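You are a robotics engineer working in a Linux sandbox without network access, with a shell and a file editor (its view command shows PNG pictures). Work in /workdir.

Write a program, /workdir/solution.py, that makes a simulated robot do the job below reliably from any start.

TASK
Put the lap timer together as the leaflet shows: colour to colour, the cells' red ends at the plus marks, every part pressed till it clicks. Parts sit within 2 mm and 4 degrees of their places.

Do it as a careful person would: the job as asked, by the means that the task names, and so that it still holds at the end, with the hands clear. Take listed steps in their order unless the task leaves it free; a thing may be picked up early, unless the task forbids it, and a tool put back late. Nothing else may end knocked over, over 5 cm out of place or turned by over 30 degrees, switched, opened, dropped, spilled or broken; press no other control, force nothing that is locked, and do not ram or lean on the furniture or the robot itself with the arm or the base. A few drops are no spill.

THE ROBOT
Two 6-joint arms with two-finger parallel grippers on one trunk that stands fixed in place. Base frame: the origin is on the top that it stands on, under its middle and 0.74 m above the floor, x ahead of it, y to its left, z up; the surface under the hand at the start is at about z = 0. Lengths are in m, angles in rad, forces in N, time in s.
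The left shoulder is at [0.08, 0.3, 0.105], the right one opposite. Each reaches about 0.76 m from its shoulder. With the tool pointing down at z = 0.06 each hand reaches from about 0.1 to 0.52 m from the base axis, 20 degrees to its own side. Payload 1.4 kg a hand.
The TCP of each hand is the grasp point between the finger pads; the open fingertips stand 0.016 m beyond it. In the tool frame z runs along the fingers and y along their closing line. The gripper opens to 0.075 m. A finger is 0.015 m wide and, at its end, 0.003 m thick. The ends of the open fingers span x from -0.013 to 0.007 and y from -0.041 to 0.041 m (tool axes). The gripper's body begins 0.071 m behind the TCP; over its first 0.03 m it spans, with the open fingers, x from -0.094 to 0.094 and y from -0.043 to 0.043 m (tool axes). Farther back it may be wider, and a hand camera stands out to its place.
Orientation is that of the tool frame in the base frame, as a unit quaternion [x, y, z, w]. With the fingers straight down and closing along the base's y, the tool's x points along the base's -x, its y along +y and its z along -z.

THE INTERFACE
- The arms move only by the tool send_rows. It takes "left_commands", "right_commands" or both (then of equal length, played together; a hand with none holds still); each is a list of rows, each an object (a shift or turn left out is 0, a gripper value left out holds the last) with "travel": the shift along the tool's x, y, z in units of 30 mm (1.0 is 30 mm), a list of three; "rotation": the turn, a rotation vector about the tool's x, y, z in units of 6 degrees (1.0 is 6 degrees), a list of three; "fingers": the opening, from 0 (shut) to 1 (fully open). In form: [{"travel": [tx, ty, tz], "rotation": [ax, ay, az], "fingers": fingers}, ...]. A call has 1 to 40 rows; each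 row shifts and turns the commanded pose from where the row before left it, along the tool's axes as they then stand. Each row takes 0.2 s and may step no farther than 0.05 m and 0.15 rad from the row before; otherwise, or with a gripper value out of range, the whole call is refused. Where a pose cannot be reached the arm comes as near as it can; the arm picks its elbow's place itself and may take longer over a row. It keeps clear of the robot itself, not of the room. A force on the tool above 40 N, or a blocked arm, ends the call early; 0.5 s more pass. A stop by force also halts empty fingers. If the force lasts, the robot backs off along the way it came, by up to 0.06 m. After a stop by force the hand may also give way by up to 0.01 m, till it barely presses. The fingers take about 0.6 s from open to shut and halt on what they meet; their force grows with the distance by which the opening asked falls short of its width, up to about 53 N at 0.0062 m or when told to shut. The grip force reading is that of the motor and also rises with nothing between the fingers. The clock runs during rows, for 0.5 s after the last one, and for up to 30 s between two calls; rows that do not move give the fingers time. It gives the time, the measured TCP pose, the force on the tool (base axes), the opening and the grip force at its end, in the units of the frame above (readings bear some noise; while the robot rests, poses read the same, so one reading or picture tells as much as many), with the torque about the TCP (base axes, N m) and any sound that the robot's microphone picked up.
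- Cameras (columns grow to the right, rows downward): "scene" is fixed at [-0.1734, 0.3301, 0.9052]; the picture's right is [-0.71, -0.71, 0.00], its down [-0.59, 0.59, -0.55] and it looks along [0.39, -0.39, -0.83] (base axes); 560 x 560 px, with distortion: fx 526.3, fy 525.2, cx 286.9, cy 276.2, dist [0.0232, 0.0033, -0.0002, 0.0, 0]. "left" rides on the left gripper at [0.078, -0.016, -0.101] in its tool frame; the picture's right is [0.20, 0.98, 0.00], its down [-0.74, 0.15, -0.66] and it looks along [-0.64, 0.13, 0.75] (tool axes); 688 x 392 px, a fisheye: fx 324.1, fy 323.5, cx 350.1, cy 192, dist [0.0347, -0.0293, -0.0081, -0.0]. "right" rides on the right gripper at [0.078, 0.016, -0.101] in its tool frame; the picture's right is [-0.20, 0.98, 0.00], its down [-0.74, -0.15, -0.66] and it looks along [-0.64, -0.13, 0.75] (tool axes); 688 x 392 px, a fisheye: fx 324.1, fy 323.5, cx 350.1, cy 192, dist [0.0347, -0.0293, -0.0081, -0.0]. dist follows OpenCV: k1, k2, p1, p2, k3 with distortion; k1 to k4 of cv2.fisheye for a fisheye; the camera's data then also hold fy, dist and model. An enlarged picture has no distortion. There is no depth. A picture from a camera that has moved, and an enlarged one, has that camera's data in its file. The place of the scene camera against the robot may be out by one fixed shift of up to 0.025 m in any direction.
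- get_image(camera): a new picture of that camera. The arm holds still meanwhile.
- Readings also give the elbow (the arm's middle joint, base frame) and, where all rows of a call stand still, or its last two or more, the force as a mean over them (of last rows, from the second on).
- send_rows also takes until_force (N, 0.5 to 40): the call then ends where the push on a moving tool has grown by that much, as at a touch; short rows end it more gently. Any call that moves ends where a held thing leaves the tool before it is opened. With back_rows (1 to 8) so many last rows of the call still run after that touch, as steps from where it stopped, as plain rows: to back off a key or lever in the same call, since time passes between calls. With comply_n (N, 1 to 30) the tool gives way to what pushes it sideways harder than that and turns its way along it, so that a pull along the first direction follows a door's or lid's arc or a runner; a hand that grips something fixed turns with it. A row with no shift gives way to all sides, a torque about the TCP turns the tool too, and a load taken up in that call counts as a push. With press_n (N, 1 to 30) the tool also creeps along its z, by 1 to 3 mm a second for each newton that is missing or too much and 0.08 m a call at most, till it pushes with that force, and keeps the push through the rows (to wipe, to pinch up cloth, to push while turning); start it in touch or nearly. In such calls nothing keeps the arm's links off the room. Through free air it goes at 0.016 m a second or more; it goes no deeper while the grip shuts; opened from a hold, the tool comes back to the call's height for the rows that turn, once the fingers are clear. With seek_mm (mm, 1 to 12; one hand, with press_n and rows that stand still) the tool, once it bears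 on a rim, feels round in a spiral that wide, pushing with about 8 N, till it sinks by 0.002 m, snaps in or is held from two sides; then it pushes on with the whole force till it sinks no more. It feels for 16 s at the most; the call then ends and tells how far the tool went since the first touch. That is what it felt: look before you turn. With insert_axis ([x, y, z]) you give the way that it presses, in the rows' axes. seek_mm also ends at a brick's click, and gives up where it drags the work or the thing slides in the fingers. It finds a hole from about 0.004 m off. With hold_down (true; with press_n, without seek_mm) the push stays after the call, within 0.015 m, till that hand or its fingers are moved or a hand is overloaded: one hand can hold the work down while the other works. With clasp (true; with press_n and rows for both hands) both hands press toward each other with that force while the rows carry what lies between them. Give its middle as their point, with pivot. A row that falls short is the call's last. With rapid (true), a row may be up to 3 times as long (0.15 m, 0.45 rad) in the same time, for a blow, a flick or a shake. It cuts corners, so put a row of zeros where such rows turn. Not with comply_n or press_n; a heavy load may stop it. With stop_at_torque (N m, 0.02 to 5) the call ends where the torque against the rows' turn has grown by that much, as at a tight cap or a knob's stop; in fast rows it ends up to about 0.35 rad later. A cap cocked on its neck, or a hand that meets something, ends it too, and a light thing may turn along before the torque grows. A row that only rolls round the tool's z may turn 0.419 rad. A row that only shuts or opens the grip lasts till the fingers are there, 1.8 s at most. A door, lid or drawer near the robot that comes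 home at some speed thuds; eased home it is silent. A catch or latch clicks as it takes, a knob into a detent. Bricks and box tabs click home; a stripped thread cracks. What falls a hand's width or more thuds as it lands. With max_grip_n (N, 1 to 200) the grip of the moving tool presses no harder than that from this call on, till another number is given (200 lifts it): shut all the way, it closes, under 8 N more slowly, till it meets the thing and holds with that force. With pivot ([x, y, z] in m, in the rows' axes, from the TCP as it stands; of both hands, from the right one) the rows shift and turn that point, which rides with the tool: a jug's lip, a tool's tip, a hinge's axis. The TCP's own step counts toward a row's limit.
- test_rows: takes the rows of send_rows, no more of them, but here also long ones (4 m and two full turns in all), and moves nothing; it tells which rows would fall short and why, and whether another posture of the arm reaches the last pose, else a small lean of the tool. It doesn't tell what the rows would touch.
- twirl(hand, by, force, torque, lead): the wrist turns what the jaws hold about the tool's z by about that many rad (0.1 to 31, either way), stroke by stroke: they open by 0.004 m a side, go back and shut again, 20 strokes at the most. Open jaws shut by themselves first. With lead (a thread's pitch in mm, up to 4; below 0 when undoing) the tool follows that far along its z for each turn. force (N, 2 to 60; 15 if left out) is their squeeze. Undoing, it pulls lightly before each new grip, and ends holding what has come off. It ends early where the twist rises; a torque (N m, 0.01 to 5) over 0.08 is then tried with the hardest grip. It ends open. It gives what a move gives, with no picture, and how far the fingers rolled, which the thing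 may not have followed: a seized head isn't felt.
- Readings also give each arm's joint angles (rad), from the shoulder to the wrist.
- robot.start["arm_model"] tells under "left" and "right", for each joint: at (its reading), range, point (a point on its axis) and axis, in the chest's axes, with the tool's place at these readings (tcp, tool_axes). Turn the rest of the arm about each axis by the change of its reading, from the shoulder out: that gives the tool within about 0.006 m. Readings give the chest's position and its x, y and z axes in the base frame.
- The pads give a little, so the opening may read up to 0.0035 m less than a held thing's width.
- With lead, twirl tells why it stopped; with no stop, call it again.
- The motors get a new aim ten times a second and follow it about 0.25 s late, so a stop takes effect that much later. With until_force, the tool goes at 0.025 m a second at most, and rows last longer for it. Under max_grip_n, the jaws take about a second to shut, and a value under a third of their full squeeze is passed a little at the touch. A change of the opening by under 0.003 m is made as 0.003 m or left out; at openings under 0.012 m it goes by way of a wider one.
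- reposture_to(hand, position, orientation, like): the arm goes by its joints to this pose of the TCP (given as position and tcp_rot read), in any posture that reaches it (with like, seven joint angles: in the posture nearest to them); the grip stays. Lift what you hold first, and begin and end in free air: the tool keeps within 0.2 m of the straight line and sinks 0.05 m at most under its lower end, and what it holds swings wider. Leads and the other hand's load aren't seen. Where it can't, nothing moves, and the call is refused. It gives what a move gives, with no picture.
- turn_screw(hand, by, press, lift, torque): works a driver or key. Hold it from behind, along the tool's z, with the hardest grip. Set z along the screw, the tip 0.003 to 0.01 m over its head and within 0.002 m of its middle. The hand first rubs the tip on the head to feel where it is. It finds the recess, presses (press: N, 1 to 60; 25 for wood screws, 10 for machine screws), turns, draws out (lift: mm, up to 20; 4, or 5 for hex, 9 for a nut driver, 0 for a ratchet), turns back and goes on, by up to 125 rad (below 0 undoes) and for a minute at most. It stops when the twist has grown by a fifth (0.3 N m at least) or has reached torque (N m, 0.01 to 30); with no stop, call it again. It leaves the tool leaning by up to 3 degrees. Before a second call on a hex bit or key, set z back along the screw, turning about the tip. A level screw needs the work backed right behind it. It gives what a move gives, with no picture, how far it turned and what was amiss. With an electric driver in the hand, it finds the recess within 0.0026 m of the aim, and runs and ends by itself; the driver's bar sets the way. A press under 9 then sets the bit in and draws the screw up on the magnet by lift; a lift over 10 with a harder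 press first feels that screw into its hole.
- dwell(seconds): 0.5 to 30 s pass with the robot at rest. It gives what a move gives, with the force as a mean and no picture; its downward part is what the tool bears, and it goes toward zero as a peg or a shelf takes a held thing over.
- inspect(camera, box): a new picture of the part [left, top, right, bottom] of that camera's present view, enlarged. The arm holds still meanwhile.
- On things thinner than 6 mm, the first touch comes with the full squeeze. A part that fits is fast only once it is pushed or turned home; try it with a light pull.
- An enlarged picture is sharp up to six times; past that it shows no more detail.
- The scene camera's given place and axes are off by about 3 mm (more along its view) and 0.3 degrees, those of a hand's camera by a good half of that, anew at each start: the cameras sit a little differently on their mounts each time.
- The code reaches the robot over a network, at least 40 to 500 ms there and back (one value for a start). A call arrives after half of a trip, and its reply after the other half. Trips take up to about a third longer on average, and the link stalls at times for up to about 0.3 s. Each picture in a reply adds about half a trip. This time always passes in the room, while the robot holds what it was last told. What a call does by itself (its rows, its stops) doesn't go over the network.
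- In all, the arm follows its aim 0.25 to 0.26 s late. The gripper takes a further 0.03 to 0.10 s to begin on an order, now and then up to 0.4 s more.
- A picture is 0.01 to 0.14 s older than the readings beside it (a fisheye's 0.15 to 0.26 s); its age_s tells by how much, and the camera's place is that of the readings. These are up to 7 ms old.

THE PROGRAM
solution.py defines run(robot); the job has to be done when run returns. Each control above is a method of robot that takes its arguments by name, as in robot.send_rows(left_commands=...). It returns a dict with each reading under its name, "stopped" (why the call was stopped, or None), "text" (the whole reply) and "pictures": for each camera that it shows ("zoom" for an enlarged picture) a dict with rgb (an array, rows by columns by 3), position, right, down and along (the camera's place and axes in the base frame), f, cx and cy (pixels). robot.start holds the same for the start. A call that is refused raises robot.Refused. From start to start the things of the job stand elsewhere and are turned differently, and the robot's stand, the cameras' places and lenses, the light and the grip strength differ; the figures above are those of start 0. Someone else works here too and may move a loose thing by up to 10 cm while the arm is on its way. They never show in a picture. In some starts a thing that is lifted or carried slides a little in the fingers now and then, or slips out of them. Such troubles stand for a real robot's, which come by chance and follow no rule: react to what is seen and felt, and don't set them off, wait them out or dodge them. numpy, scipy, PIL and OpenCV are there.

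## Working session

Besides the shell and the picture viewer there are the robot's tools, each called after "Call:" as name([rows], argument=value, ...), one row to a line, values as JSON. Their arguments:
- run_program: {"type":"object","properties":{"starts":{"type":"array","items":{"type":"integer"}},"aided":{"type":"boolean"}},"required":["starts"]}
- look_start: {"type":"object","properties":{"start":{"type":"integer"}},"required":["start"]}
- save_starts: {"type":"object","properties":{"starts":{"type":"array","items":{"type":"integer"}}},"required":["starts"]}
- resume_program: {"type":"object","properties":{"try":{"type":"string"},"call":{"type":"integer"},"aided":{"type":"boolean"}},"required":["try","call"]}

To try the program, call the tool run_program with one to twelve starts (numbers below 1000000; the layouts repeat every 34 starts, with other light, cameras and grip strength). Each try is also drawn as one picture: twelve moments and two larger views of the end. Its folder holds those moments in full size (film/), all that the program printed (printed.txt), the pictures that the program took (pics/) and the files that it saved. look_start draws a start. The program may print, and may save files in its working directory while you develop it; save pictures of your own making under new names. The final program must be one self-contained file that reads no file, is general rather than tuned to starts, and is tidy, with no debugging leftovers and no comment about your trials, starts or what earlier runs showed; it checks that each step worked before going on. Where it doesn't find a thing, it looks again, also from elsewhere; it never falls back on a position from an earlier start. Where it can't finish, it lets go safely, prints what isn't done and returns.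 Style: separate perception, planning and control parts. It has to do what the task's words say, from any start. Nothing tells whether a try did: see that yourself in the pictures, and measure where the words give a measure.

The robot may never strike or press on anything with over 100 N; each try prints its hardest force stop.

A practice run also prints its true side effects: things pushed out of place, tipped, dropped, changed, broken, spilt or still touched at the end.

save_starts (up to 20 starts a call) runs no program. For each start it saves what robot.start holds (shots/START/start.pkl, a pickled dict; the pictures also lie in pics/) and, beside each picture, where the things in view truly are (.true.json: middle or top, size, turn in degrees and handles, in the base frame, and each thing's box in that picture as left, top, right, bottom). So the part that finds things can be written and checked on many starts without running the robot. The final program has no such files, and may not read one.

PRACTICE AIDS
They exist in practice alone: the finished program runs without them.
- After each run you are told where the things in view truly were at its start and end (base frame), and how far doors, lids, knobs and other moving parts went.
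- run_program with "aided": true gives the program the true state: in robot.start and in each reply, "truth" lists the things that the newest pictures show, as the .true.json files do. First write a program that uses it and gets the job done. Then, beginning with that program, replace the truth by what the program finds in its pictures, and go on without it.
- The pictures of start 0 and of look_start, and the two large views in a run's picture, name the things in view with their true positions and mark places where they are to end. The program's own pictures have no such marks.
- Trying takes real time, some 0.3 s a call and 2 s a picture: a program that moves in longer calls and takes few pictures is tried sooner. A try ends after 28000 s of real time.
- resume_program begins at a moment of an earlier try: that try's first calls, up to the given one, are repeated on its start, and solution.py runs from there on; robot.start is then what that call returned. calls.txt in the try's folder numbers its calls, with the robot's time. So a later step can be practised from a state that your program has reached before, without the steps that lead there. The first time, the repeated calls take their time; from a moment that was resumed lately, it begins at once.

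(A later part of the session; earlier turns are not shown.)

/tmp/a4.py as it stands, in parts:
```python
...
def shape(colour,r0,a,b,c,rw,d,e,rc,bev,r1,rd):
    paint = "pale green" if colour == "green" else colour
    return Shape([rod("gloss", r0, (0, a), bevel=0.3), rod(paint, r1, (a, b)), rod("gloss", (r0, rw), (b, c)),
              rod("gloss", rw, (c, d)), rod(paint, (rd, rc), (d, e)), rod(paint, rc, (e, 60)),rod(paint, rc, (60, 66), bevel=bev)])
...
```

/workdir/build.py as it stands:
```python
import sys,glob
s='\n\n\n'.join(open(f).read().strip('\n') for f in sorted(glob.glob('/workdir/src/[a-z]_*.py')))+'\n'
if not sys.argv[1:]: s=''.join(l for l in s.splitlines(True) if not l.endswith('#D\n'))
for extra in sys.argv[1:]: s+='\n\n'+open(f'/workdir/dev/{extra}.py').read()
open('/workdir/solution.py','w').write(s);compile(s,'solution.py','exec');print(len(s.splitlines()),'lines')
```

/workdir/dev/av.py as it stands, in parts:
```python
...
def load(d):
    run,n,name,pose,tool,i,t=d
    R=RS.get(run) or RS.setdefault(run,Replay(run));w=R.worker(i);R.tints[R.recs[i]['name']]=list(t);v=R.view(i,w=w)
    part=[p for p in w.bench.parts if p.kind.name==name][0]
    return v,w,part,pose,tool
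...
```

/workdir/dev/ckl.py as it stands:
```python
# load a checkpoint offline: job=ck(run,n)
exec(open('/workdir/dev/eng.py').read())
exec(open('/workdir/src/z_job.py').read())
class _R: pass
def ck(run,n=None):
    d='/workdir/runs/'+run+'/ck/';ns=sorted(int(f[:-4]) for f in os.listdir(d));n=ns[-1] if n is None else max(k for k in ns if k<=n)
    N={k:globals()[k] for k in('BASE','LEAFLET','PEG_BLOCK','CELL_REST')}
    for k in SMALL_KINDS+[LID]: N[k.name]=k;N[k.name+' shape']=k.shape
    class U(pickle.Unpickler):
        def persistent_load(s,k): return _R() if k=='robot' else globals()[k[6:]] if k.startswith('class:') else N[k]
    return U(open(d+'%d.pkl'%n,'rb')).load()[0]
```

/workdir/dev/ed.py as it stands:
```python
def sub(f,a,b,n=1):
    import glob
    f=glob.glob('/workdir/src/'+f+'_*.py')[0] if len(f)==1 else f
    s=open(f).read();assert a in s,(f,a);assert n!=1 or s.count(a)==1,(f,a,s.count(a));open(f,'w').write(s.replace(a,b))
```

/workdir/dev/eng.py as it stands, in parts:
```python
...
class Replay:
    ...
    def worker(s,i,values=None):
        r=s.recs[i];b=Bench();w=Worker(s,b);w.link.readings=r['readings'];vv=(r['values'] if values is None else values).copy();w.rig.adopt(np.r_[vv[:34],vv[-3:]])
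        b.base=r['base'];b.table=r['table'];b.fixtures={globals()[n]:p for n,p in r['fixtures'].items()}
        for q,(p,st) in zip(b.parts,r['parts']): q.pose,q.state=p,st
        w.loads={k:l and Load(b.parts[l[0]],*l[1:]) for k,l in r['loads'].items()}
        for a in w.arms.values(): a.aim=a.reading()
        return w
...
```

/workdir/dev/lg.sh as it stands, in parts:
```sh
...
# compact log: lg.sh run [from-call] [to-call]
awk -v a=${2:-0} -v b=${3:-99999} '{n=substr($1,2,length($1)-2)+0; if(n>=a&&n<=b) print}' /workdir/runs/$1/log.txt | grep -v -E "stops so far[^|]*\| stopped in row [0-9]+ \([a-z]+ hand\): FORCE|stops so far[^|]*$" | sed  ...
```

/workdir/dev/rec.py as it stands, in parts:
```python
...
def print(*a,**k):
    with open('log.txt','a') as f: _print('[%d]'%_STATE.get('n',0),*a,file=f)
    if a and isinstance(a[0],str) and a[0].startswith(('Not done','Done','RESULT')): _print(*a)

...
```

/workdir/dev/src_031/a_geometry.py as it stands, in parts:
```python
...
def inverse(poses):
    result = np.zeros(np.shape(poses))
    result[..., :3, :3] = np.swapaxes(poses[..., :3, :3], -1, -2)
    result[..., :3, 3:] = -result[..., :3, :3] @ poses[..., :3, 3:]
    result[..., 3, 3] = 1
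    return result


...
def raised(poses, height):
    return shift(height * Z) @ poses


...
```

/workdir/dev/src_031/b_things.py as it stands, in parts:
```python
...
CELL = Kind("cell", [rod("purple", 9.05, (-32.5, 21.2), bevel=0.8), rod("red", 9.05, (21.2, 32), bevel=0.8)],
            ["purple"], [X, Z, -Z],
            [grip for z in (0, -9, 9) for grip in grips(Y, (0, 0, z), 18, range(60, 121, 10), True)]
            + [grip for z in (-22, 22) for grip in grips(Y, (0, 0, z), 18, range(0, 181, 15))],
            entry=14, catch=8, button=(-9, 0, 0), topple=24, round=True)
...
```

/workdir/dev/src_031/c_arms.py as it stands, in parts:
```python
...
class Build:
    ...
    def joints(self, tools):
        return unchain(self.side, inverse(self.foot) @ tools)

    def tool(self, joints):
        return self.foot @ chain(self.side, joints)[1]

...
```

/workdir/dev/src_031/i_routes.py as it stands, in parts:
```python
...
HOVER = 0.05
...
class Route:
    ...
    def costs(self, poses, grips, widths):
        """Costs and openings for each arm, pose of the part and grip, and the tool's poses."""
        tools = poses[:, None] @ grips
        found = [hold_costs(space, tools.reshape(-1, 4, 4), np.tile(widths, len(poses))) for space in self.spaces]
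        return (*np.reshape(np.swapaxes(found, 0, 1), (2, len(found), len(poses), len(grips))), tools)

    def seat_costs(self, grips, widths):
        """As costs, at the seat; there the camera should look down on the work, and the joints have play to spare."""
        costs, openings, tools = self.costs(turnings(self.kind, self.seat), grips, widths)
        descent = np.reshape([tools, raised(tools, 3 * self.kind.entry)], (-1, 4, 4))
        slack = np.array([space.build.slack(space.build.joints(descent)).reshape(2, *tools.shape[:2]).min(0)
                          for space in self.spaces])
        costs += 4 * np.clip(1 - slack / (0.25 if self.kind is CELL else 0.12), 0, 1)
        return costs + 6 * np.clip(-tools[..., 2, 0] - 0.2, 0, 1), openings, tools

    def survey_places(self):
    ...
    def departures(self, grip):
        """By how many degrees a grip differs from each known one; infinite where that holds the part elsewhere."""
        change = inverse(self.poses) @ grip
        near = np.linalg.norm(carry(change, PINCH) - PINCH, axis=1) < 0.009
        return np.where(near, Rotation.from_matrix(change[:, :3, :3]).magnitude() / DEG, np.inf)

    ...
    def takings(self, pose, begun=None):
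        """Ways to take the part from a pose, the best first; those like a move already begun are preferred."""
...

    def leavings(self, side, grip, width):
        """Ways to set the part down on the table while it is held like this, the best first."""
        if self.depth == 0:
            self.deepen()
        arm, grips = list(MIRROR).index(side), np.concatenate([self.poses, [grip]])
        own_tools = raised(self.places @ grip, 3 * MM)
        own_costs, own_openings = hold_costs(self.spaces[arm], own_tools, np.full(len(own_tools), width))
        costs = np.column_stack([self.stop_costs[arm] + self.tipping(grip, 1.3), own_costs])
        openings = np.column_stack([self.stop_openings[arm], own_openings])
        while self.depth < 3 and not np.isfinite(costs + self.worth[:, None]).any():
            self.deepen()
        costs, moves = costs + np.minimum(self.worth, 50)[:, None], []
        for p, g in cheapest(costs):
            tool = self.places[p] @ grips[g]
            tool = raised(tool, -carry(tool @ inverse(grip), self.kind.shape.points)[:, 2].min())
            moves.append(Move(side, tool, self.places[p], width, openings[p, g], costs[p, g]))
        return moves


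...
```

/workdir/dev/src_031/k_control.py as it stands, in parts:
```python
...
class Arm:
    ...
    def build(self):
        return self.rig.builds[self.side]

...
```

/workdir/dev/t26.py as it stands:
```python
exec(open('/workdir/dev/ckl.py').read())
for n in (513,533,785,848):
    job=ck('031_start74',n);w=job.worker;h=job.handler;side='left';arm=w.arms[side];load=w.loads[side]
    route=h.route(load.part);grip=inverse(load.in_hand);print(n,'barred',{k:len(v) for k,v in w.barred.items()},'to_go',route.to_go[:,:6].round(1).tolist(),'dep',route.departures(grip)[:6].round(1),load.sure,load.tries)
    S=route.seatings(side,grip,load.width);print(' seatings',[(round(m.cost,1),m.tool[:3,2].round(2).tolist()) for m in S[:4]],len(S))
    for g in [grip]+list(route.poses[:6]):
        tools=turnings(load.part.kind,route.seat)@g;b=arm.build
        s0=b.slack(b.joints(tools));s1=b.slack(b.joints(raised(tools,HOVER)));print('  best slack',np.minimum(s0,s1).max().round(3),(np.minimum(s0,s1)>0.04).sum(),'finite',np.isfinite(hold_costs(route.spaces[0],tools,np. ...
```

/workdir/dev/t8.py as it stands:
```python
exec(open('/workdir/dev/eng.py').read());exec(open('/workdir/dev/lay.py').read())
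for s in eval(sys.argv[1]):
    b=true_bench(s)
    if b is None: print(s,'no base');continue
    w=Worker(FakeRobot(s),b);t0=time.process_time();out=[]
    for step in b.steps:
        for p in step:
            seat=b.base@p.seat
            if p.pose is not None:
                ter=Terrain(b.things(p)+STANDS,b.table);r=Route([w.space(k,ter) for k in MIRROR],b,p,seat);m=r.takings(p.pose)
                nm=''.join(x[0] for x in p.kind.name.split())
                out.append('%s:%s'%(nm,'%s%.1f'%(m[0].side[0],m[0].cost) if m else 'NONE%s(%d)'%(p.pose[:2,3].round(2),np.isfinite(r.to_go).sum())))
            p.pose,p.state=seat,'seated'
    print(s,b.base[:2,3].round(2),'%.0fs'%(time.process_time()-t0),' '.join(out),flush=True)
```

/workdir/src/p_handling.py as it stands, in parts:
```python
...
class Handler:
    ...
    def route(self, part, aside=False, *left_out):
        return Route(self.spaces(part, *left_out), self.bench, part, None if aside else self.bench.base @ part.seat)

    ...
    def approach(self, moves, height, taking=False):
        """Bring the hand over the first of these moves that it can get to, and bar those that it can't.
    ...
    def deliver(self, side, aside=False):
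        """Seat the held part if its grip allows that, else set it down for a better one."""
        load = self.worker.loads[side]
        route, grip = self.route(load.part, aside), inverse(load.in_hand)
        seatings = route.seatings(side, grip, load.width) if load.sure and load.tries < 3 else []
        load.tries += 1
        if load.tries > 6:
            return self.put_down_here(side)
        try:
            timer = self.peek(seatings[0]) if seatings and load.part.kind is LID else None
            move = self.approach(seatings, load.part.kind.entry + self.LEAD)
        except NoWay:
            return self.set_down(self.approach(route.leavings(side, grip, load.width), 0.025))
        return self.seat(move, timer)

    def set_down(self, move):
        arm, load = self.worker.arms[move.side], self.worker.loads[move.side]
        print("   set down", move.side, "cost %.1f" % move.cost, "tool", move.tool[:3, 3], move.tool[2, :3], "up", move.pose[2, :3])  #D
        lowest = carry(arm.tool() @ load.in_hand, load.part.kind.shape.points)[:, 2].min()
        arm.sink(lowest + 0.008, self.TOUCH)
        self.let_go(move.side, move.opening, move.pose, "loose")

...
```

```bash
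cd /workdir && python - <<'EOF'
exec(open('/workdir/dev/ed.py').read())
sub('i',"""        descent = np.reshape([tools, raised(tools, 3 * self.kind.entry)], (-1, 4, 4))
        slack = np.array([space.build.slack(space.build.joints(descent)).reshape(2, *tools.shape[:2]).min(0)
                          for space in self.spaces])
        costs += 4 * np.clip(1 - slack / (0.25 if self.kind is CELL else 0.12), 0, 1)
        return costs + 6 * np.clip(-tools[..., 2, 0] - 0.2, 0, 1), openings, tools
""","""        wanted = (tools, 0.25 if self.kind is CELL else 0.12), (raised(tools, HOVER + 0.006), 0.1)
        play = [np.min([space.build.slack(space.build.joints(poses.reshape(-1, 4, 4))) / slack
                        for poses, slack in wanted], axis=0) for space in self.spaces]
        costs += 4 * np.clip(1 - np.reshape(play, costs.shape), 0, 1)
        return costs + 6 * np.clip(-tools[..., 2, 0] - 0.2, 0, 1), openings, tools
""")
sub('i',"""    def leavings(self, side, grip, width):
""","""    def near_misses(self, side, grip, width):
        \"\"\"The tool's poses at the seat for the known grips that this one is all but the same as.\"\"\"
        return [move.tool for known in self.poses[self.departures(grip) < 3]
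                for move in self.seatings(side, known, width)]

    def leavings(self, side, grip, width):
""")
sub('p',"""        seatings = route.seatings(side, grip, load.width) if load.sure and load.tries < 3 else []
        load.tries += 1
""","""        seatings = route.seatings(side, grip, load.width)
        if not seatings:  # what is only just within reach isn't to be planned again
            self.worker.barred[side] += route.near_misses(side, grip, load.width)
        seatings = seatings if load.sure and load.tries < 3 else []
        load.tries += 1
""")
sub('p',"""            return self.set_down(self.approach(route.leavings(side, grip, load.width), 0.025))
""","""            leavings = self.route(load.part, aside).leavings(side, grip, load.width)
            return self.set_down(self.approach(leavings, 0.025))
""")
EOF
cat >> dev/t26.py <<'EOF'
job=ck('031_start74',513);w=job.worker;h=job.handler;side='left';load=w.loads[side];route=h.route(load.part);grip=inverse(load.in_hand)
w.barred[side]+=route.near_misses(side,grip,load.width);print(len(w.barred[side]));route=h.route(load.part);print(route.to_go[:,:6].round(1));print([(m.cost,m.tool[:3,3]) for m in route.leavings(side,grip,load.width)[:2]])
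job=ck('031_start74',496);p=[p for p in job.bench.parts if p.kind.name=='blue aerial'][0];print([(m.side,round(m.cost,1),m.tool[:3,2].round(2)) for m in job.handler.route(p).takings(p.pose)[:3]])
EOF
python dev/t26.py 2>&1 | grep -v "best slack" | cut -c1-220; python dev/t8.py "range(0,34,3)" > /tmp/t8_after2.txt 2>&1; paste -d'\n' /tmp/t8_after.txt /tmp/t8_after2.txt | cut -c1-170
```

```text
513 barred {'left': 0, 'right': 0} to_go [[inf, inf, inf, inf, 2.7, 4.5], [inf, inf, inf, inf, 1.8, 0.5]] dep [179.8  15.7 179.8   7.7 179.9   0.6] True 0
 seatings [] 0
533 barred {'left': 0, 'right': 0} to_go [[inf, inf, inf, inf, 2.7, 4.5], [inf, inf, inf, inf, 1.8, 0.5]] dep [179.9  15.5 179.9   7.6 180.    0.8] True 0
 seatings [] 0
785 barred {'left': 0, 'right': 0} to_go [[inf, inf, inf, inf, 2.7, 4.5], [inf, inf, inf, inf, 1.8, 0.5]] dep [179.8  15.9 179.8   7.9 179.7   0.6] True 0
 seatings [] 0
848 barred {'left': 0, 'right': 0} to_go [[inf, inf, inf, inf, 2.7, 4.5], [inf, inf, inf, inf, 1.8, 0.5]] dep [179.7  15.8 179.6   7.8 179.6   0.7] True 0
 seatings [(np.float64(4.5), [0.19, -0.2, -0.96])] 1
1
[[inf inf inf inf 2.7 inf]
 [inf inf inf inf 1.8 0.5]]
[(np.float64(3.9693729484576954), array([0.14 , 0.11 , 0.068])), (np.float64(3.9693729484576954), array([0.14 , 0.11 , 0.068]))]
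[('left', np.float64(5.5), array([ 0.46, -0.28, -0.85])), ('left', np.float64(6.4), array([ 0.57, -0.35, -0.74])), ('left', np.float64(6.5), array([ 0.52, -0.31, -0.8 ]))]
0 [ 0.3  -0.17] 24s rr:l6.9 yr:r6.4 gr:l7.9 br:l4.0 c:r4.0 c:r0.0 p:r4.3 l:r0.1 ra:r4.2 ya:r4.6 ga:l6.2 ba:r3.3 k:r0.0
0 [ 0.3  -0.17] 24s rr:l6.9 yr:r6.4 gr:l7.9 br:l4.0 c:r4.0 c:r0.0 p:r4.3 l:r0.1 ra:r4.2 ya:r4.6 ga:l6.2 ba:r3.4 k:r0.0
3 [ 0.25 -0.17] 15s rr:l4.2 yr:l4.5 gr:l6.2 br:r6.2 c:r0.3 c:r0.0 p:r4.1 l:r0.1 ra:r5.9 ya:l5.7 ga:r5.9 ba:l4.1 k:r0.0
3 [ 0.25 -0.17] 23s rr:l4.2 yr:l4.5 gr:l6.2 br:r6.2 c:r0.3 c:r0.0 p:r4.1 l:r0.1 ra:r5.9 ya:l5.8 ga:r5.9 ba:l4.2 k:r0.0
6 no base
6 no base
9 [0.3  0.03] 15s rr:l7.0 yr:l6.8 gr:l4.7 br:l4.1 c:r2.5 c:r0.0 p:r4.2 l:r0.1 ra:l4.7 ya:l3.9 ga:l5.8 ba:l4.5 k:r0.0
9 [0.3  0.03] 23s rr:l7.1 yr:l6.8 gr:l4.8 br:l4.1 c:r2.5 c:l0.0 p:r4.2 l:r0.1 ra:l4.7 ya:l4.0 ga:l5.8 ba:l5.4 k:r0.0
12 [ 0.3  -0.07] 14s rr:l6.9 yr:l7.0 gr:l7.7 br:r3.8 c:r0.1 c:r0.0 p:l4.4 l:r0.0 ra:l3.4 ya:r4.5 ga:l6.3 ba:r4.6 k:r0.0
12 [ 0.3  -0.07] 20s rr:l7.0 yr:l7.0 gr:l7.7 br:r3.8 c:r0.1 c:r0.0 p:l4.4 l:r0.0 ra:l3.4 ya:r4.5 ga:l6.4 ba:r4.6 k:r0.0
15 [0.3  0.13] 11s rr:l6.7 yr:l6.5 gr:l6.5 br:l4.4 c:l0.1 c:r0.1 l:r3.6 ra:l4.7 ya:l6.4 ga:l5.9 ba:l3.9 k:r0.2
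15 [0.3  0.13] 18s rr:l6.7 yr:l6.5 gr:l6.5 br:l4.4 c:l0.1 c:r0.1 l:r3.6 ra:l4.7 ya:l6.4 ga:l5.9 ba:l4.0 k:r0.2
18 [0.3  0.13] 13s rr:l3.9 yr:l4.7 gr:l3.9 br:r3.9 c:l0.0 c:l0.7 p:l4.0 l:r1.1 ra:l3.8 ya:l3.6 ga:l6.9 ba:l4.3
18 [0.3  0.13] 22s rr:l3.9 yr:l4.7 gr:l3.9 br:r3.9 c:l0.0 c:l0.7 p:l4.0 l:r1.1 ra:l3.8 ya:l3.7 ga:l6.9 ba:l4.4
21 [ 0.3  -0.07] 12s rr:l6.6 yr:l4.1 gr:l6.3 c:r3.0 c:NONE[ 0.24 -0.27](32) p:l3.9 l:r0.0 ra:r4.5 ya:l6.9 ga:l5.6 ba:r6.0 k:r0.0
21 [ 0.3  -0.07] 22s rr:l6.7 yr:l4.1 gr:l6.3 c:r3.0 c:NONE[ 0.24 -0.27](32) p:l3.9 l:r0.0 ra:r4.5 ya:l6.9 ga:l5.9 ba:r6.0 k:r0.0
24 [0.3  0.13] 17s rr:l4.4 yr:l6.3 gr:l4.4 br:l6.4 c:l0.1 c:l2.4 p:r7.2 l:r3.6 ra:l4.0 ya:l3.6 ga:l6.6 k:l0.0
24 [0.3  0.13] 15s rr:l4.4 yr:l6.3 gr:l4.4 br:l6.4 c:l0.1 c:l2.4 p:r7.2 l:r3.6 ra:l4.0 ya:l3.7 ga:l6.6 k:l0.0
27 [0.3  0.03] 14s yr:l6.8 gr:l6.3 br:l4.3 c:l1.3 c:r0.0 p:r6.2 l:r3.0 ra:l7.0 ya:l3.6 ga:l5.8 ba:l5.1
27 [0.3  0.03] 18s yr:l6.8 gr:l6.7 br:l4.3 c:l1.3 c:r0.0 p:r6.2 l:r3.0 ra:l7.0 ya:l3.7 ga:l5.8 ba:l6.0
30 [0.3  0.13] 12s rr:l7.0 yr:l7.7 gr:l7.2 br:l6.1 c:l1.3 c:l0.0 p:r5.2 l:r1.2 ra:l4.0 ya:l3.7 ga:l4.2 ba:l3.5 k:l0.0
30 [0.3  0.13] 21s rr:l7.0 yr:l7.7 gr:l7.2 br:l6.1 c:l1.3 c:l0.0 p:r5.2 l:r1.2 ra:l4.0 ya:l3.7 ga:l4.2 ba:l3.6 k:l0.0
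33 [ 0.3  -0.17] 18s rr:l7.4 yr:l6.8 gr:l6.7 br:r6.1 c:r2.8 c:r0.6 p:r6.7 l:r1.1 ra:r4.1 ya:l4.0 ga:r3.9 ba:r5.9 k:r0.0
33 [ 0.3  -0.17] 23s rr:l7.4 yr:l6.8 gr:l6.7 br:r6.1 c:r2.8 c:r0.6 p:r6.7 l:r1.1 ra:r4.2 ya:l4.0 ga:r3.9 ba:r5.9 k:r0.0
```

```bash
cd /workdir && python build.py x_common xj && python - <<'EOF'
import glob,collections
d=collections.defaultdict(list)
for r in sorted(glob.glob('/workdir/runs/*_start*')):
    n,s=r.split('/')[-1].split('_start')
    if int(n)>=20: d[int(s)%34].append(int(n))
print({k:d.get(k,[]) for k in range(34)})
EOF
df -h /workdir | tail -1
```

```text
2697 lines
{0: [20, 21], 1: [21, 22, 27], 2: [21], 3: [], 4: [], 5: [], 6: [23, 27, 28, 29, 30, 31], 7: [20, 27], 8: [20, 22], 9: [], 10: [23], 11: [22], 12: [], 13: [23, 27], 14: [], 15: [], 16: [23], 17: [24], 18: [24], 19: [], 20: [22], 21: [24], 22: [24], 23: [], 24: [25], 25: [25, 26, 31], 26: [25], 27: [25], 28: [25], 29: [27], 30: [27, 31], 31: [27], 32: [20], 33: [27, 31]}
/dev/vda        252G   17G   65G  21% /
```

Call:
run_program(starts=[104,105,106,107,111,114,116,117,121,125])

```text
start 104: the program ran to its end; ended at 1696 s after 957 calls; force stops 0; side effects: none; picture: runs/032_start104/film.png
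truly, at the start (base frame, m): red receiver middle [0.401, 0.428, 0.011], turned -119.0 degrees; yellow receiver middle [0.498, 0.376, 0.011], turned 18.0 degrees; green receiver middle [0.473, 0.271, 0.011], turned 121.0 degrees; blue receiver middle [0.234, 0.266, 0.011], turned -172.0 degrees; purple cell middle [0.057, -0.077, 0.009], turned 88.0 degrees; purple cell middle [0.167, -0.088, 0.013], turned -88.0 degrees; processor module middle [0.233, -0.272, 0.014], turned 122.0 degrees; grey timer lid middle [0.427, -0.233, 0.024], turned -92.0 degrees; red stub aerial middle [0.341, 0.18, 0.014], turned -85.0 degrees; yellow stub aerial middle [0.2, 0.165, 0.008], turned 129.0 degrees; green stub aerial middle [0.317, 0.473, 0.008], turned 92.0 degrees; blue stub aerial middle [0.438, 0.06, 0.008], turned -102.0 degrees; orange menu knob middle [0.318, -0.363, 0.008], turned -16.0 degrees; peg block middle [0.376, 0.281, 0.011], turned -87.0 degrees; timer base middle [0.3, 0.03, 0.016], turned -90.0 degrees; leaflet middle [0.609, 0.07, 0.133], turned -90.0 degrees
truly, at the end (base frame, m): red receiver middle [0.334, 0.102, 0.037], turned -91.0 degrees; yellow receiver middle [0.334, 0.054, 0.037], turned -90.0 degrees; green receiver middle [0.334, 0.006, 0.037], turned -91.0 degrees; blue receiver middle [0.334, -0.042, 0.037], turned -90.0 degrees; processor module middle [0.266, 0.03, 0.036], turned -90.0 degrees; grey timer lid middle [0.3, 0.03, 0.037], turned -90.0 degrees; red stub aerial middle [0.342, 0.102, 0.08], turned 136.0 degrees; yellow stub aerial middle [0.342, 0.054, 0.08], turned 92.0 degrees; green stub aerial middle [0.342, 0.006, 0.08], turned -177.0 degrees; blue stub aerial middle [0.342, -0.042, 0.08], turned -116.0 degrees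; orange menu knob middle [0.26, 0.03, 0.054], turned -2.0 degrees; peg block middle [0.376, 0.281, 0.011], turned -87.0 degrees; cell rest middle [0.142, -0.089, 0.004], turned -88.0 degrees; timer base middle [0.3, 0.03, 0.016], turned -90.0 degrees; leaflet middle [0.609, 0.07, 0.133], turned -90.0 degrees
RESULT [] troubles 9 cpu 321

start 105: the program ran to its end; ended at 2138 s after 1150 calls; force stops 0; side effects: none; picture: runs/032_start105/film.png
truly, at the start (base frame, m): red receiver middle [0.3, 0.274, 0.011], turned 88.0 degrees; yellow receiver middle [0.408, -0.037, 0.011], turned 72.0 degrees; green receiver middle [0.404, 0.038, 0.011], turned -46.0 degrees; blue receiver middle [0.417, -0.156, 0.011], turned 10.0 degrees; purple cell middle [0.262, -0.39, 0.013], turned -110.0 degrees; processor module middle [0.277, -0.55, 0.014], turned -178.0 degrees; grey timer lid middle [0.47, -0.467, 0.024], turned 169.0 degrees; red stub aerial middle [0.083, -0.122, 0.008], turned 27.0 degrees; yellow stub aerial middle [0.16, 0.046, 0.008], turned 120.0 degrees; green stub aerial middle [0.103, 0.04, 0.008], turned 147.0 degrees; blue stub aerial middle [0.213, -0.001, 0.008], turned 11.0 degrees; orange menu knob middle [0.423, -0.23, 0.008], turned -57.0 degrees; cell rest middle [0.238, -0.382, 0.004], turned -110.0 degrees; timer base middle [0.25, -0.17, 0.016], turned -90.0 degrees; leaflet middle [0.561, -0.134, 0.133], turned -90.0 degrees; peg block middle [0.33, 0.085, 0.011], turned -90.0 degrees
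truly, at the end (base frame, m): red receiver middle [0.284, -0.098, 0.037], turned -91.0 degrees; yellow receiver middle [0.284, -0.146, 0.037], turned -90.0 degrees; green receiver middle [0.284, -0.194, 0.037], turned -90.0 degrees; blue receiver middle [0.284, -0.242, 0.037], turned -90.0 degrees; processor module middle [0.216, -0.17, 0.036], turned -90.0 degrees; grey timer lid middle [0.25, -0.17, 0.037], turned -90.0 degrees; red stub aerial middle [0.292, -0.098, 0.08], turned 121.0 degrees; yellow stub aerial middle [0.292, -0.146, 0.08], turned -15.0 degrees; green stub aerial middle [0.292, -0.194, 0.08], turned -68.0 degrees; blue stub aerial middle [0.292, -0.242, 0.08], turned -134.0 degrees; orange menu knob middle [0.21, -0.17, 0.054], turned -86.0 degrees; cell rest middle [0.238, -0.382, 0.004], turned -110.0 degrees; timer base middle [0.25, -0.17, 0.016], turned -90.0 degrees; peg block middle [0.33, 0.085, 0.011], turned -90.0 degrees; leaflet middle [0.561, -0.134, 0.133], turned -90.0 degrees
RESULT [] troubles 11 cpu 418

start 106: the program ran to its end; ended at 1788 s after 987 calls; force stops 0; side effects: none; picture: runs/032_start106/film.png
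truly, at the start (base frame, m): red receiver middle [0.43, 0.194, 0.011], turned -124.0 degrees; yellow receiver middle [0.306, 0.442, 0.011], turned -36.0 degrees; green receiver middle [0.452, 0.315, 0.011], turned -46.0 degrees; blue receiver middle [0.502, 0.474, 0.011], turned 100.0 degrees; purple cell middle [0.106, -0.077, 0.009], turned -60.0 degrees; purple cell middle [0.14, 0.025, 0.013], turned 94.0 degrees; processor module middle [0.08, -0.163, 0.014], turned -128.0 degrees; grey timer lid middle [0.445, -0.147, 0.024], turned 5.0 degrees; red stub aerial middle [0.478, 0.065, 0.008], turned -99.0 degrees; yellow stub aerial middle [0.341, 0.353, 0.016], turned 166.0 degrees; green stub aerial middle [0.364, 0.531, 0.008], turned 49.0 degrees; blue stub aerial middle [0.249, 0.278, 0.008], turned -121.0 degrees; orange menu knob middle [0.276, -0.29, 0.008], turned -178.0 degrees; peg block middle [0.38, 0.385, 0.011], turned -90.0 degrees; timer base middle [0.3, 0.13, 0.016], turned -90.0 degrees; leaflet middle [0.609, 0.17, 0.133], turned -90.0 degrees
truly, at the end (base frame, m): red receiver middle [0.334, 0.202, 0.037], turned -90.0 degrees; yellow receiver middle [0.334, 0.154, 0.037], turned -90.0 degrees; green receiver middle [0.334, 0.106, 0.037], turned -90.0 degrees; blue receiver middle [0.333, 0.058, 0.037], turned -90.0 degrees; grey timer lid middle [0.3, 0.13, 0.037], turned -90.0 degrees; red stub aerial middle [0.342, 0.202, 0.08], turned 46.0 degrees; yellow stub aerial middle [0.342, 0.154, 0.08], turned 167.0 degrees; green stub aerial middle [0.342, 0.106, 0.08], turned -87.0 degrees; blue stub aerial middle [0.341, 0.058, 0.08], turned 89.0 degrees; orange menu knob middle [0.26, 0.13, 0.054], turned -95.0 degrees; peg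 block middle [0.38, 0.385, 0.011], turned -90.0 degrees; timer base middle [0.3, 0.13, 0.016], turned -90.0 degrees; cell rest middle [0.156, 0.028, 0.004], turned -114.0 degrees; leaflet middle [0.609, 0.17, 0.133], turned -90.0 degrees
RESULT [] troubles 6 cpu 308

start 107: the program ran to its end; ended at 893 s after 469 calls; force stops 0; side effects: none; picture: runs/032_start107/film.png
truly, at the start (base frame, m): red receiver middle [0.2, 0.093, 0.011], turned -61.0 degrees; yellow receiver middle [0.178, 0.233, 0.011], turned -107.0 degrees; green receiver middle [0.443, 0.046, 0.011], turned 9.0 degrees; blue receiver middle [0.101, -0.082, 0.011], turned -3.0 degrees; purple cell middle [0.196, -0.383, 0.009], turned -154.0 degrees; purple cell middle [0.318, -0.519, 0.009], turned -94.0 degrees; processor module middle [0.447, -0.247, 0.014], turned 56.0 degrees; grey timer lid middle [0.511, -0.513, 0.024], turned -59.0 degrees; red stub aerial middle [0.317, 0.048, 0.008], turned -179.0 degrees; yellow stub aerial middle [0.457, -0.002, 0.008], turned 18.0 degrees; green stub aerial middle [0.111, -0.134, 0.008], turned 159.0 degrees; blue stub aerial middle [0.328, 0.192, 0.008], turned -163.0 degrees; orange menu knob middle [0.191, -0.617, 0.008], turned 30.0 degrees; cell rest middle [0.289, -0.409, 0.004], turned -94.0 degrees; timer base middle [0.3, -0.17, 0.016], turned -90.0 degrees; peg block middle [0.38, 0.082, 0.011], turned -90.0 degrees
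truly, at the end (base frame, m): red receiver middle [0.334, -0.098, 0.037], turned -90.0 degrees; yellow receiver middle [0.334, -0.146, 0.037], turned -90.0 degrees; green receiver middle [0.334, -0.194, 0.037], turned -90.0 degrees; blue receiver middle [0.334, -0.242, 0.037], turned -91.0 degrees; purple cell middle [0.104, -0.235, 0.009], turned -89.0 degrees; purple cell middle [0.266, -0.232, 0.027], turned -90.0 degrees; processor module middle [0.447, -0.247, 0.014], turned 56.0 degrees; grey timer lid middle [0.511, -0.513, 0.024], turned -59.0 degrees; red stub aerial middle [0.317, 0.048, 0.008], turned -179.0 degrees; yellow stub aerial middle [0.457, -0.002, 0.008], turned 17.0 degrees; green stub aerial middle [0.178, -0.081, 0.008], turned 158.0 degrees; blue stub aerial middle [0.328, 0.192, 0.008], turned -163.0 degrees; orange menu knob middle [0.191, -0.617, 0.008], turned 30.0 degrees; cell rest middle [0.289, -0.409, 0.004], turned -94.0 degrees; timer base middle [0.3, -0.17, 0.016], turned -90.0 degrees; peg block middle [0.38, 0.082, 0.011], turned -90.0 degrees
RESULT gave up nothing round the cell can be moved
RESULT ['cell', 'processor', 'lid', 'red aerial', 'yellow aerial', 'green aerial', 'blue aerial', 'knob'] troubles 12 cpu 197

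start 111: the program ran to its end; ended at 1337 s after 768 calls; force stops 0; side effects: none; picture: runs/032_start111/film.png
truly, at the start (base frame, m): red receiver middle [0.428, 0.011, 0.011], turned -83.0 degrees; yellow receiver middle [0.209, 0.431, 0.011], turned 2.0 degrees; green receiver middle [0.302, 0.355, 0.011], turned -138.0 degrees; blue receiver middle [0.272, 0.231, 0.011], turned -121.0 degrees; purple cell middle [0.17, -0.218, 0.009], turned -17.0 degrees; purple cell middle [0.166, -0.053, 0.013], turned -79.0 degrees; processor module middle [0.252, -0.277, 0.014], turned 142.0 degrees; grey timer lid middle [0.403, -0.225, 0.024], turned -90.0 degrees; red stub aerial middle [0.292, 0.426, 0.008], turned -162.0 degrees; yellow stub aerial middle [0.327, 0.436, 0.008], turned -162.0 degrees; green stub aerial middle [0.157, 0.088, 0.008], turned -95.0 degrees; blue stub aerial middle [0.368, 0.492, 0.008], turned -69.0 degrees; orange menu knob middle [0.436, -0.395, 0.008], turned 155.0 degrees; peg block middle [0.38, 0.285, 0.011], turned -90.0 degrees; leaflet middle [0.601, 0.099, 0.133], turned -95.0 degrees; timer base middle [0.3, 0.03, 0.016], turned -90.0 degrees
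truly, at the end (base frame, m): red receiver middle [0.334, 0.102, 0.037], turned -90.0 degrees; yellow receiver middle [0.334, 0.054, 0.037], turned -90.0 degrees; green receiver middle [0.334, 0.006, 0.037], turned -89.0 degrees; blue receiver middle [0.334, -0.042, 0.037], turned -90.0 degrees; grey timer lid middle [0.3, 0.03, 0.037], turned -90.0 degrees; red stub aerial middle [0.342, 0.102, 0.08], turned -120.0 degrees; yellow stub aerial middle [0.342, 0.054, 0.08], turned 135.0 degrees; green stub aerial middle [0.342, 0.006, 0.08], turned 0.0 degrees; blue stub aerial middle [0.342, -0.042, 0.08], turned -59.0 degrees; orange menu knob middle [0.26, 0.03, 0.054], turned -31.0 degrees; peg block middle [0.38, 0.285, 0.011], turned -90.0 degrees; cell rest middle [0.141, -0.058, 0.004], turned -79.0 degrees; timer base middle [0.3, 0.03, 0.016], turned -90.0 degrees
RESULT [] troubles 2 cpu 211

start 114: the program ran to its end; ended at 2226 s after 1141 calls; force stops 0; side effects: none; picture: runs/032_start114/film.png
truly, at the start (base frame, m): red receiver middle [0.153, 0.117, 0.011], turned -147.0 degrees; yellow receiver middle [0.297, 0.272, 0.011], turned -13.0 degrees; green receiver middle [0.45, 0.124, 0.011], turned -26.0 degrees; blue receiver middle [0.424, -0.08, 0.011], turned -97.0 degrees; purple cell middle [0.139, -0.149, 0.009], turned -17.0 degrees; purple cell middle [0.296, -0.256, 0.013], turned -77.0 degrees; processor module middle [0.156, -0.018, 0.014], turned 106.0 degrees; grey timer lid middle [0.489, -0.419, 0.024], turned 57.0 degrees; red stub aerial middle [0.264, 0.091, 0.008], turned 86.0 degrees; yellow stub aerial middle [0.313, 0.238, 0.008], turned -170.0 degrees; green stub aerial middle [0.396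, 0.044, 0.008], turned 68.0 degrees; blue stub aerial middle [0.156, 0.078, 0.008], turned 131.0 degrees; orange menu knob middle [0.257, -0.341, 0.008], turned -70.0 degrees; peg block middle [0.384, 0.197, 0.011], turned -88.0 degrees; cell rest middle [0.272, -0.261, 0.004], turned -77.0 degrees; timer base middle [0.3, -0.07, 0.016], turned -90.0 degrees
truly, at the end (base frame, m): red receiver middle [0.334, 0.002, 0.037], turned -90.0 degrees; yellow receiver middle [0.334, -0.046, 0.037], turned -90.0 degrees; green receiver middle [0.334, -0.094, 0.037], turned -90.0 degrees; blue receiver middle [0.334, -0.142, 0.037], turned -90.0 degrees; processor module middle [0.266, -0.07, 0.036], turned -90.0 degrees; grey timer lid middle [0.3, -0.07, 0.038], turned -90.0 degrees; red stub aerial middle [0.342, 0.002, 0.08], turned 180.0 degrees; yellow stub aerial middle [0.342, -0.046, 0.08], turned -61.0 degrees; green stub aerial middle [0.342, -0.094, 0.08], turned -164.0 degrees; blue stub aerial middle [0.342, -0.142, 0.08], turned -105.0 degrees; orange menu knob middle [0.26, -0.07, 0.054], turned 34.0 degrees; cell rest middle [0.272, -0.261, 0.004], turned -77.0 degrees; peg block middle [0.384, 0.197, 0.011], turned -88.0 degrees; timer base middle [0.3, -0.07, 0.016], turned -90.0 degrees
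RESULT [] troubles 2 cpu 265

start 116: the program ran to its end; ended at 1928 s after 886 calls; force stops 0; side effects: none; picture: runs/032_start116/film.png
truly, at the start (base frame, m): red receiver middle [0.361, 0.007, 0.011], turned -3.0 degrees; yellow receiver middle [0.173, -0.244, 0.011], turned 179.0 degrees; green receiver middle [0.119, -0.012, 0.011], turned -94.0 degrees; blue receiver middle [0.45, -0.078, 0.011], turned -63.0 degrees; purple cell middle [0.158, -0.337, 0.013], turned -110.0 degrees; purple cell middle [0.288, -0.469, 0.009], turned 33.0 degrees; processor module middle [0.075, -0.468, 0.014], turned 54.0 degrees; grey timer lid middle [0.46, -0.509, 0.024], turned 6.0 degrees; red stub aerial middle [0.278, 0.194, 0.008], turned 110.0 degrees; yellow stub aerial middle [0.273, 0.055, 0.008], turned 127.0 degrees; green stub aerial middle [0.416, 0.088, 0.016], turned 7.0 degrees; blue stub aerial middle [0.477, 0.052, 0.008], turned -2.0 degrees; orange menu knob middle [0.185, -0.473, 0.008], turned 112.0 degrees; peg block middle [0.396, 0.149, 0.011], turned -108.0 degrees; cell rest middle [0.183, -0.346, 0.004], turned -110.0 degrees; timer base middle [0.3, -0.17, 0.016], turned -90.0 degrees
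truly, at the end (base frame, m): red receiver middle [0.334, -0.098, 0.037], turned -90.0 degrees; yellow receiver middle [0.334, -0.146, 0.037], turned -90.0 degrees; green receiver middle [0.334, -0.194, 0.037], turned -90.0 degrees; blue receiver middle [0.334, -0.242, 0.037], turned -90.0 degrees; processor module middle [0.266, -0.17, 0.036], turned -90.0 degrees; grey timer lid middle [0.3, -0.17, 0.037], turned -90.0 degrees; red stub aerial middle [0.342, -0.098, 0.08], turned 31.0 degrees; yellow stub aerial middle [0.342, -0.146, 0.08], turned -90.0 degrees; green stub aerial middle [0.342, -0.194, 0.08], turned -26.0 degrees; blue stub aerial middle [0.342, -0.242, 0.08], turned -121.0 degrees; orange menu knob middle [0.26, -0.17, 0.054], turned -141.0 degrees; cell rest middle [0.181, -0.345, 0.004], turned -110.0 degrees; timer base middle [0.3, -0.17, 0.016], turned -90.0 degrees; peg block middle [0.396, 0.149, 0.011], turned -108.0 degrees
RESULT [] troubles 5 cpu 298

start 117: the program ran to its end; ended at 1898 s after 1152 calls; force stops 0; side effects: none; picture: runs/032_start117/film.png
truly, at the start (base frame, m): red receiver middle [0.164, 0.229, 0.011], turned -41.0 degrees; yellow receiver middle [0.471, 0.325, 0.011], turned 83.0 degrees; green receiver middle [0.304, 0.45, 0.011], turned -17.0 degrees; blue receiver middle [0.467, 0.369, 0.011], turned -129.0 degrees; purple cell middle [0.116, -0.092, 0.009], turned 180.0 degrees; purple cell middle [0.268, -0.153, 0.009], turned -35.0 degrees; grey timer lid middle [0.466, -0.149, 0.024], turned 14.0 degrees; red stub aerial middle [0.421, 0.35, 0.008], turned -11.0 degrees; yellow stub aerial middle [0.466, 0.276, 0.008], turned 127.0 degrees; green stub aerial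 middle [0.211, 0.301, 0.008], turned 74.0 degrees; blue stub aerial middle [0.326, 0.551, 0.008], turned 113.0 degrees; orange menu knob middle [0.255, -0.189, 0.008], turned 135.0 degrees; peg block middle [0.38, 0.385, 0.011], turned -90.0 degrees; timer base middle [0.3, 0.13, 0.016], turned -90.0 degrees; leaflet middle [0.609, 0.17, 0.133], turned -90.0 degrees; cell rest middle [0.27, -0.053, 0.004], turned -101.0 degrees
truly, at the end (base frame, m): yellow receiver middle [0.334, 0.154, 0.037], turned -90.0 degrees; green receiver middle [0.334, 0.106, 0.037], turned -90.0 degrees; blue receiver middle [0.334, 0.058, 0.037], turned -90.0 degrees; grey timer lid middle [0.301, 0.13, 0.038], turned -90.0 degrees; red stub aerial middle [0.342, 0.202, 0.08], turned 166.0 degrees; yellow stub aerial middle [0.342, 0.154, 0.08], turned 151.0 degrees; green stub aerial middle [0.342, 0.106, 0.08], turned -120.0 degrees; blue stub aerial middle [0.342, 0.058, 0.08], turned -14.0 degrees; orange menu knob middle [0.26, 0.13, 0.054], turned 167.0 degrees; timer base middle [0.3, 0.13, 0.016], turned -90.0 degrees; peg block middle [0.383, 0.388, 0.011], turned -89.0 degrees; cell rest middle [0.27, -0.053, 0.004], turned -101.0 degrees; leaflet middle [0.609, 0.17, 0.133], turned -90.0 degrees
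RESULT [] troubles 3 cpu 286

start 121: the program ran to its end; ended at 1565 s after 897 calls; force stops 0; side effects: none; picture: runs/032_start121/film.png
truly, at the start (base frame, m): red receiver middle [0.417, 0.041, 0.011], turned 166.0 degrees; green receiver middle [0.179, 0.226, 0.011], turned 10.0 degrees; blue receiver middle [0.479, 0.164, 0.011], turned -102.0 degrees; purple cell middle [0.183, -0.081, 0.009], turned 48.0 degrees; purple cell middle [0.2, -0.256, 0.009], turned -46.0 degrees; processor module middle [0.107, -0.138, 0.014], turned 113.0 degrees; grey timer lid middle [0.459, -0.32, 0.024], turned 33.0 degrees; red stub aerial middle [0.467, -0.036, 0.008], turned -65.0 degrees; yellow stub aerial middle [0.449, 0.324, 0.008], turned -166.0 degrees; green stub aerial middle [0.48, 0.257, 0.008], turned 9.0 degrees; blue stub aerial middle [0.443, -0.021, 0.008], turned 100.0 degrees; orange menu knob middle [0.294, -0.26, 0.008], turned -14.0 degrees; peg block middle [0.38, 0.309, 0.011], turned -88.0 degrees; cell rest middle [0.257, -0.16, 0.004], turned -90.0 degrees; leaflet middle [0.609, 0.07, 0.133], turned -90.0 degrees; timer base middle [0.3, 0.03, 0.016], turned -90.0 degrees
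truly, at the end (base frame, m): red receiver middle [0.334, 0.102, 0.037], turned -90.0 degrees; yellow receiver middle [0.334, 0.054, 0.037], turned -90.0 degrees; green receiver middle [0.334, 0.006, 0.037], turned -89.0 degrees; blue receiver middle [0.334, -0.042, 0.037], turned -90.0 degrees; processor module middle [0.266, 0.03, 0.036], turned -90.0 degrees; grey timer lid middle [0.3, 0.03, 0.037], turned -90.0 degrees; red stub aerial middle [0.342, 0.102, 0.08], turned 58.0 degrees; yellow stub aerial middle [0.342, 0.054, 0.08], turned -33.0 degrees; green stub aerial middle [0.342, 0.006, 0.08], turned -1.0 degrees; blue stub aerial middle [0.342, -0.042, 0.08], turned 77.0 degrees; orange menu knob middle [0.26, 0.03, 0.054], turned 132.0 degrees; cell rest middle [0.257, -0.16, 0.004], turned -90.0 degrees; peg block middle [0.38, 0.309, 0.011], turned -88.0 degrees; timer base middle [0.3, 0.03, 0.016], turned -90.0 degrees
RESULT [] troubles 6 cpu 268

start 125: the program ran to its end; ended at 1671 s after 890 calls; force stops 0; side effects: none; picture: runs/032_start125/film.png
truly, at the start (base frame, m): red receiver middle [0.254, 0.487, 0.011], turned -74.0 degrees; yellow receiver middle [0.466, 0.12, 0.011], turned -116.0 degrees; green receiver middle [0.474, 0.213, 0.011], turned -110.0 degrees; blue receiver middle [0.299, 0.178, 0.011], turned -143.0 degrees; purple cell middle [0.191, -0.334, 0.009], turned -35.0 degrees; purple cell middle [0.179, -0.157, 0.013], turned -80.0 degrees; processor module middle [0.274, -0.187, 0.014], turned 4.0 degrees; grey timer lid middle [0.428, -0.215, 0.024], turned -91.0 degrees; red stub aerial middle [0.206, 0.153, 0.008], turned -120.0 degrees; yellow stub aerial middle [0.191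, 0.4, 0.008], turned -23.0 degrees; green stub aerial middle [0.433, 0.161, 0.008], turned 135.0 degrees; blue stub aerial middle [0.417, -0.013, 0.008], turned -176.0 degrees; orange menu knob middle [0.256, -0.358, 0.008], turned -116.0 degrees; peg block middle [0.387, 0.273, 0.011], turned -96.0 degrees; cell rest middle [0.162, -0.15, 0.004], turned -126.0 degrees; timer base middle [0.3, 0.03, 0.016], turned -90.0 degrees
truly, at the end (base frame, m): red receiver middle [0.334, 0.102, 0.037], turned -90.0 degrees; yellow receiver middle [0.334, 0.054, 0.037], turned -89.0 degrees; green receiver middle [0.334, 0.006, 0.037], turned -90.0 degrees; blue receiver middle [0.334, -0.042, 0.037], turned -89.0 degrees; processor module middle [0.266, 0.03, 0.036], turned -90.0 degrees; grey timer lid middle [0.3, 0.03, 0.037], turned -90.0 degrees; red stub aerial middle [0.342, 0.102, 0.08], turned 75.0 degrees; yellow stub aerial middle [0.342, 0.054, 0.08], turned -123.0 degrees; green stub aerial middle [0.342, 0.006, 0.08], turned -171.0 degrees; blue stub aerial middle [0.342, -0.042, 0.08], turned 60.0 degrees; orange menu knob middle [0.26, 0.03, 0.054], turned 33.0 degrees; peg block middle [0.387, 0.273, 0.011], turned -96.0 degrees; cell rest middle [0.162, -0.15, 0.004], turned -126.0 degrees; timer base middle [0.3, 0.03, 0.016], turned -90.0 degrees
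RESULT [] troubles 4 cpu 268
```

```bash
cd /workdir; for r in runs/032_*; do echo "$r net $(( $(grep -h 'heard' $r/log.txt | grep -o snap | wc -l) - $(grep -h 'heard' $r/log.txt | grep -o pop | wc -l) ))"; grep -h -E "Trouble|leant|thud|regrip" $r/log.txt | sed -e 's/  */ /g' -e 's/Trouble: the //' -e 's/stopped in row [0-9]* ([a-z]* hand): //' -e 's/; the commanded pose.*//' -e 's/ arm was stopped: the held thing left the tool/ DROP/' | cut -c1-75 | tr '\n' ';'; echo; done
```

```text
runs/032_start104 net 13
[155] left DROP;[264] left DROP;[378] hand can't go down to the cell;[384] hand can't go down to the cell;[507] right DROP;[516] processor is not where it was seen;[630] left DROP;[678] left DROP;[745] regrip [0.2 0.2 1.4 0.1 0. 0.2] 0.0163;[886] yellow aerial can't be made out in the fingers;
runs/032_start105 net 13
[293] yellow receiver does not click;[310] yellow receiver does not click;[316] yellow receiver is not on its seat;[375] yellow receiver is not where it was seen;[453] yellow receiver is not where it was seen;[469] yellow receiver is not where it was seen;[569] Trouble: nothing round the yellow receiver can be moved;[575] yellow receiver is not where it was seen;[710] processor is not where it was seen;[974] green aerial has been taken up again and again;[1053] yellow aerial did not go into its seat;
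runs/032_start106 net 13
[167] green receiver is not where it was seen;[298] left DROP;[708] blue aerial did not go into its seat;[725] blue aerial did not go into its seat;[859] green aerial has been taken up again and again;[952] right DROP;
runs/032_start107 net 5
[361] right DROP;[398] Trouble: nothing round the cell can be moved;[401] Trouble: nothing round the cell can be moved;[404] Trouble: nothing round the cell can be moved;[440] Trouble: nothing round the cell can be moved;[443] Trouble: nothing round the cell can be moved;[446] Trouble: nothing round the cell can be moved;[450] cell is not where it was seen;[458] Trouble: nothing round the cell can be moved;[461] Trouble: nothing round the cell can be moved;[464] Trouble: nothing round the cell can be moved;[467] Trouble: nothing round the cell can be moved;
runs/032_start111 net 13
[586] blue aerial did not go into its seat;[734] knob did not go into its seat;
runs/032_start114 net 13
[647] regrip [-0.3 -0.1 3. -0.1 0.1 0.1] 0.0164;[667] regrip [ 0.2 -0.4 3.5 -0.1 -0.2 -0. ] 0.0162;[684] regrip [ 0.1 -0.2 3.1 0.2 -0. -0.1] 0.0162;[704] regrip [-1.3 -0.3 2.9 -0.1 0.2 0.1] 0.0162;[724] regrip [-0.1 0.4 2. 0. -0. 0. ] 0.0162;[742] regrip [-0.1 1. 2. -0.1 -0.1 0.3] 0.0162;[763] fingers did not get round the blue aerial;[768] blue aerial is not where it was seen;[837] regrip [ 0.4 -0.8 2.4 0.1 -0.1 -0. ] 0.0162;[855] regrip [-0.2 -0.2 1.8 -0.1 0. -0.1] 0.0166;[873] regrip [ 0. -0.3 1.8 0.1 -0. -0. ] 0.0162;[891] regrip [-0.2 -0.2 2.3 -0.1 -0.2 0. ] 0.0162;[966] regrip [ 0.5 -0.4 2.6 -0.1 -0.1 -0.1] 0.0164;[984] regrip [ 0.1 -0.2 1.2 0.1 0.2 -0.1] 0.0162;[1002] regrip [ 0.2 -0.1 2.4 0.1 -0.1 -0.3] 0.0166;[1020] regrip [ 0. -0.1 1.3 0.1 -0.2 -0.1] 0.0166;[1038] regrip [ 0.2 -0.2 1.9 0. -0.1 -0.3] 0.0162;[1056] regrip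 [-1. 0.4 2.7 0.1 0.1 -0.1] 0.0166;[1074] regrip [ 0.3 -0.6 2.5 0.1 -0. -0.2] 0.0162;[1092] regrip [-0.1 0.4 2.6 0.2 0.1 -0. ] 0.0162;
runs/032_start116 net 13
[142] right DROP;[384] hand can't go down to the cell;[389] hand can't go down to the cell;[395] hand can't go down to the cell;[516] right DROP;
runs/032_start117 net 13
[363] cell can't be made out in the fingers;[449] left DROP;[573] left DROP;[640] regrip [ 0.1 -0.7 1.9 0.3 -0.3 -0. ] 0.0163;[658] regrip [-0.4 -0.4 0.6 -0.1 0.2 0.1] 0.0161;[676] regrip [ 0.1 -0.1 1.6 -0.2 -0. 0.1] 0.0163;[694] regrip [ 0.6 -0.1 1.9 0. 0. 0.4] 0.0161;[852] regrip [-0.4 -0.2 1.8 -0.1 -0.2 0.1] 0.0163;[870] regrip [-0.2 -1. 1.2 -0. 0.3 0.1] 0.0163;[888] regrip [-0.4 -0.6 2.2 0.1 0. -0.3] 0.0161;[906] regrip [ 0.4 -0.8 3.1 -0.2 -0.3 -0.2] 0.0163;[977] regrip [-0.3 -0.7 2.5 -0.2 0.1 0.1] 0.0163;[995] regrip [ 0.1 -0.1 2.4 0. 0.4 0. ] 0.0161;[1013] regrip [ 0.2 -0.9 2.1 -0.1 -0.1 -0. ] 0.0163;[1031] regrip [-0.1 -0.3 0.7 -0.1 -0.1 -0.3] 0.0161;[1049] regrip [-0.8 0.8 1. -0.2 0.1 0.2] 0.0163;[1067] regrip [ 0.1 -0. 1.6 -0.1 -0.3 0.3] 0.0163;[1085] regrip [ 0.6 -0.3 1.4 -0.1 -0. -0. ] 0.0163;[1104] regrip [ 0.3 -0. 2.2 0.2 0. 0. ] 0.0163;
runs/032_start121 net 13
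[488] right DROP;[602] left DROP;[706] left DROP;[758] green aerial did not go into its seat;[814] yellow aerial can't be made out in the fingers;[878] knob did not go into its seat;
runs/032_start125 net 13
[767] left DROP;[818] right DROP;[856] knob did not go into its seat;[871] knob did not go into its seat;
```

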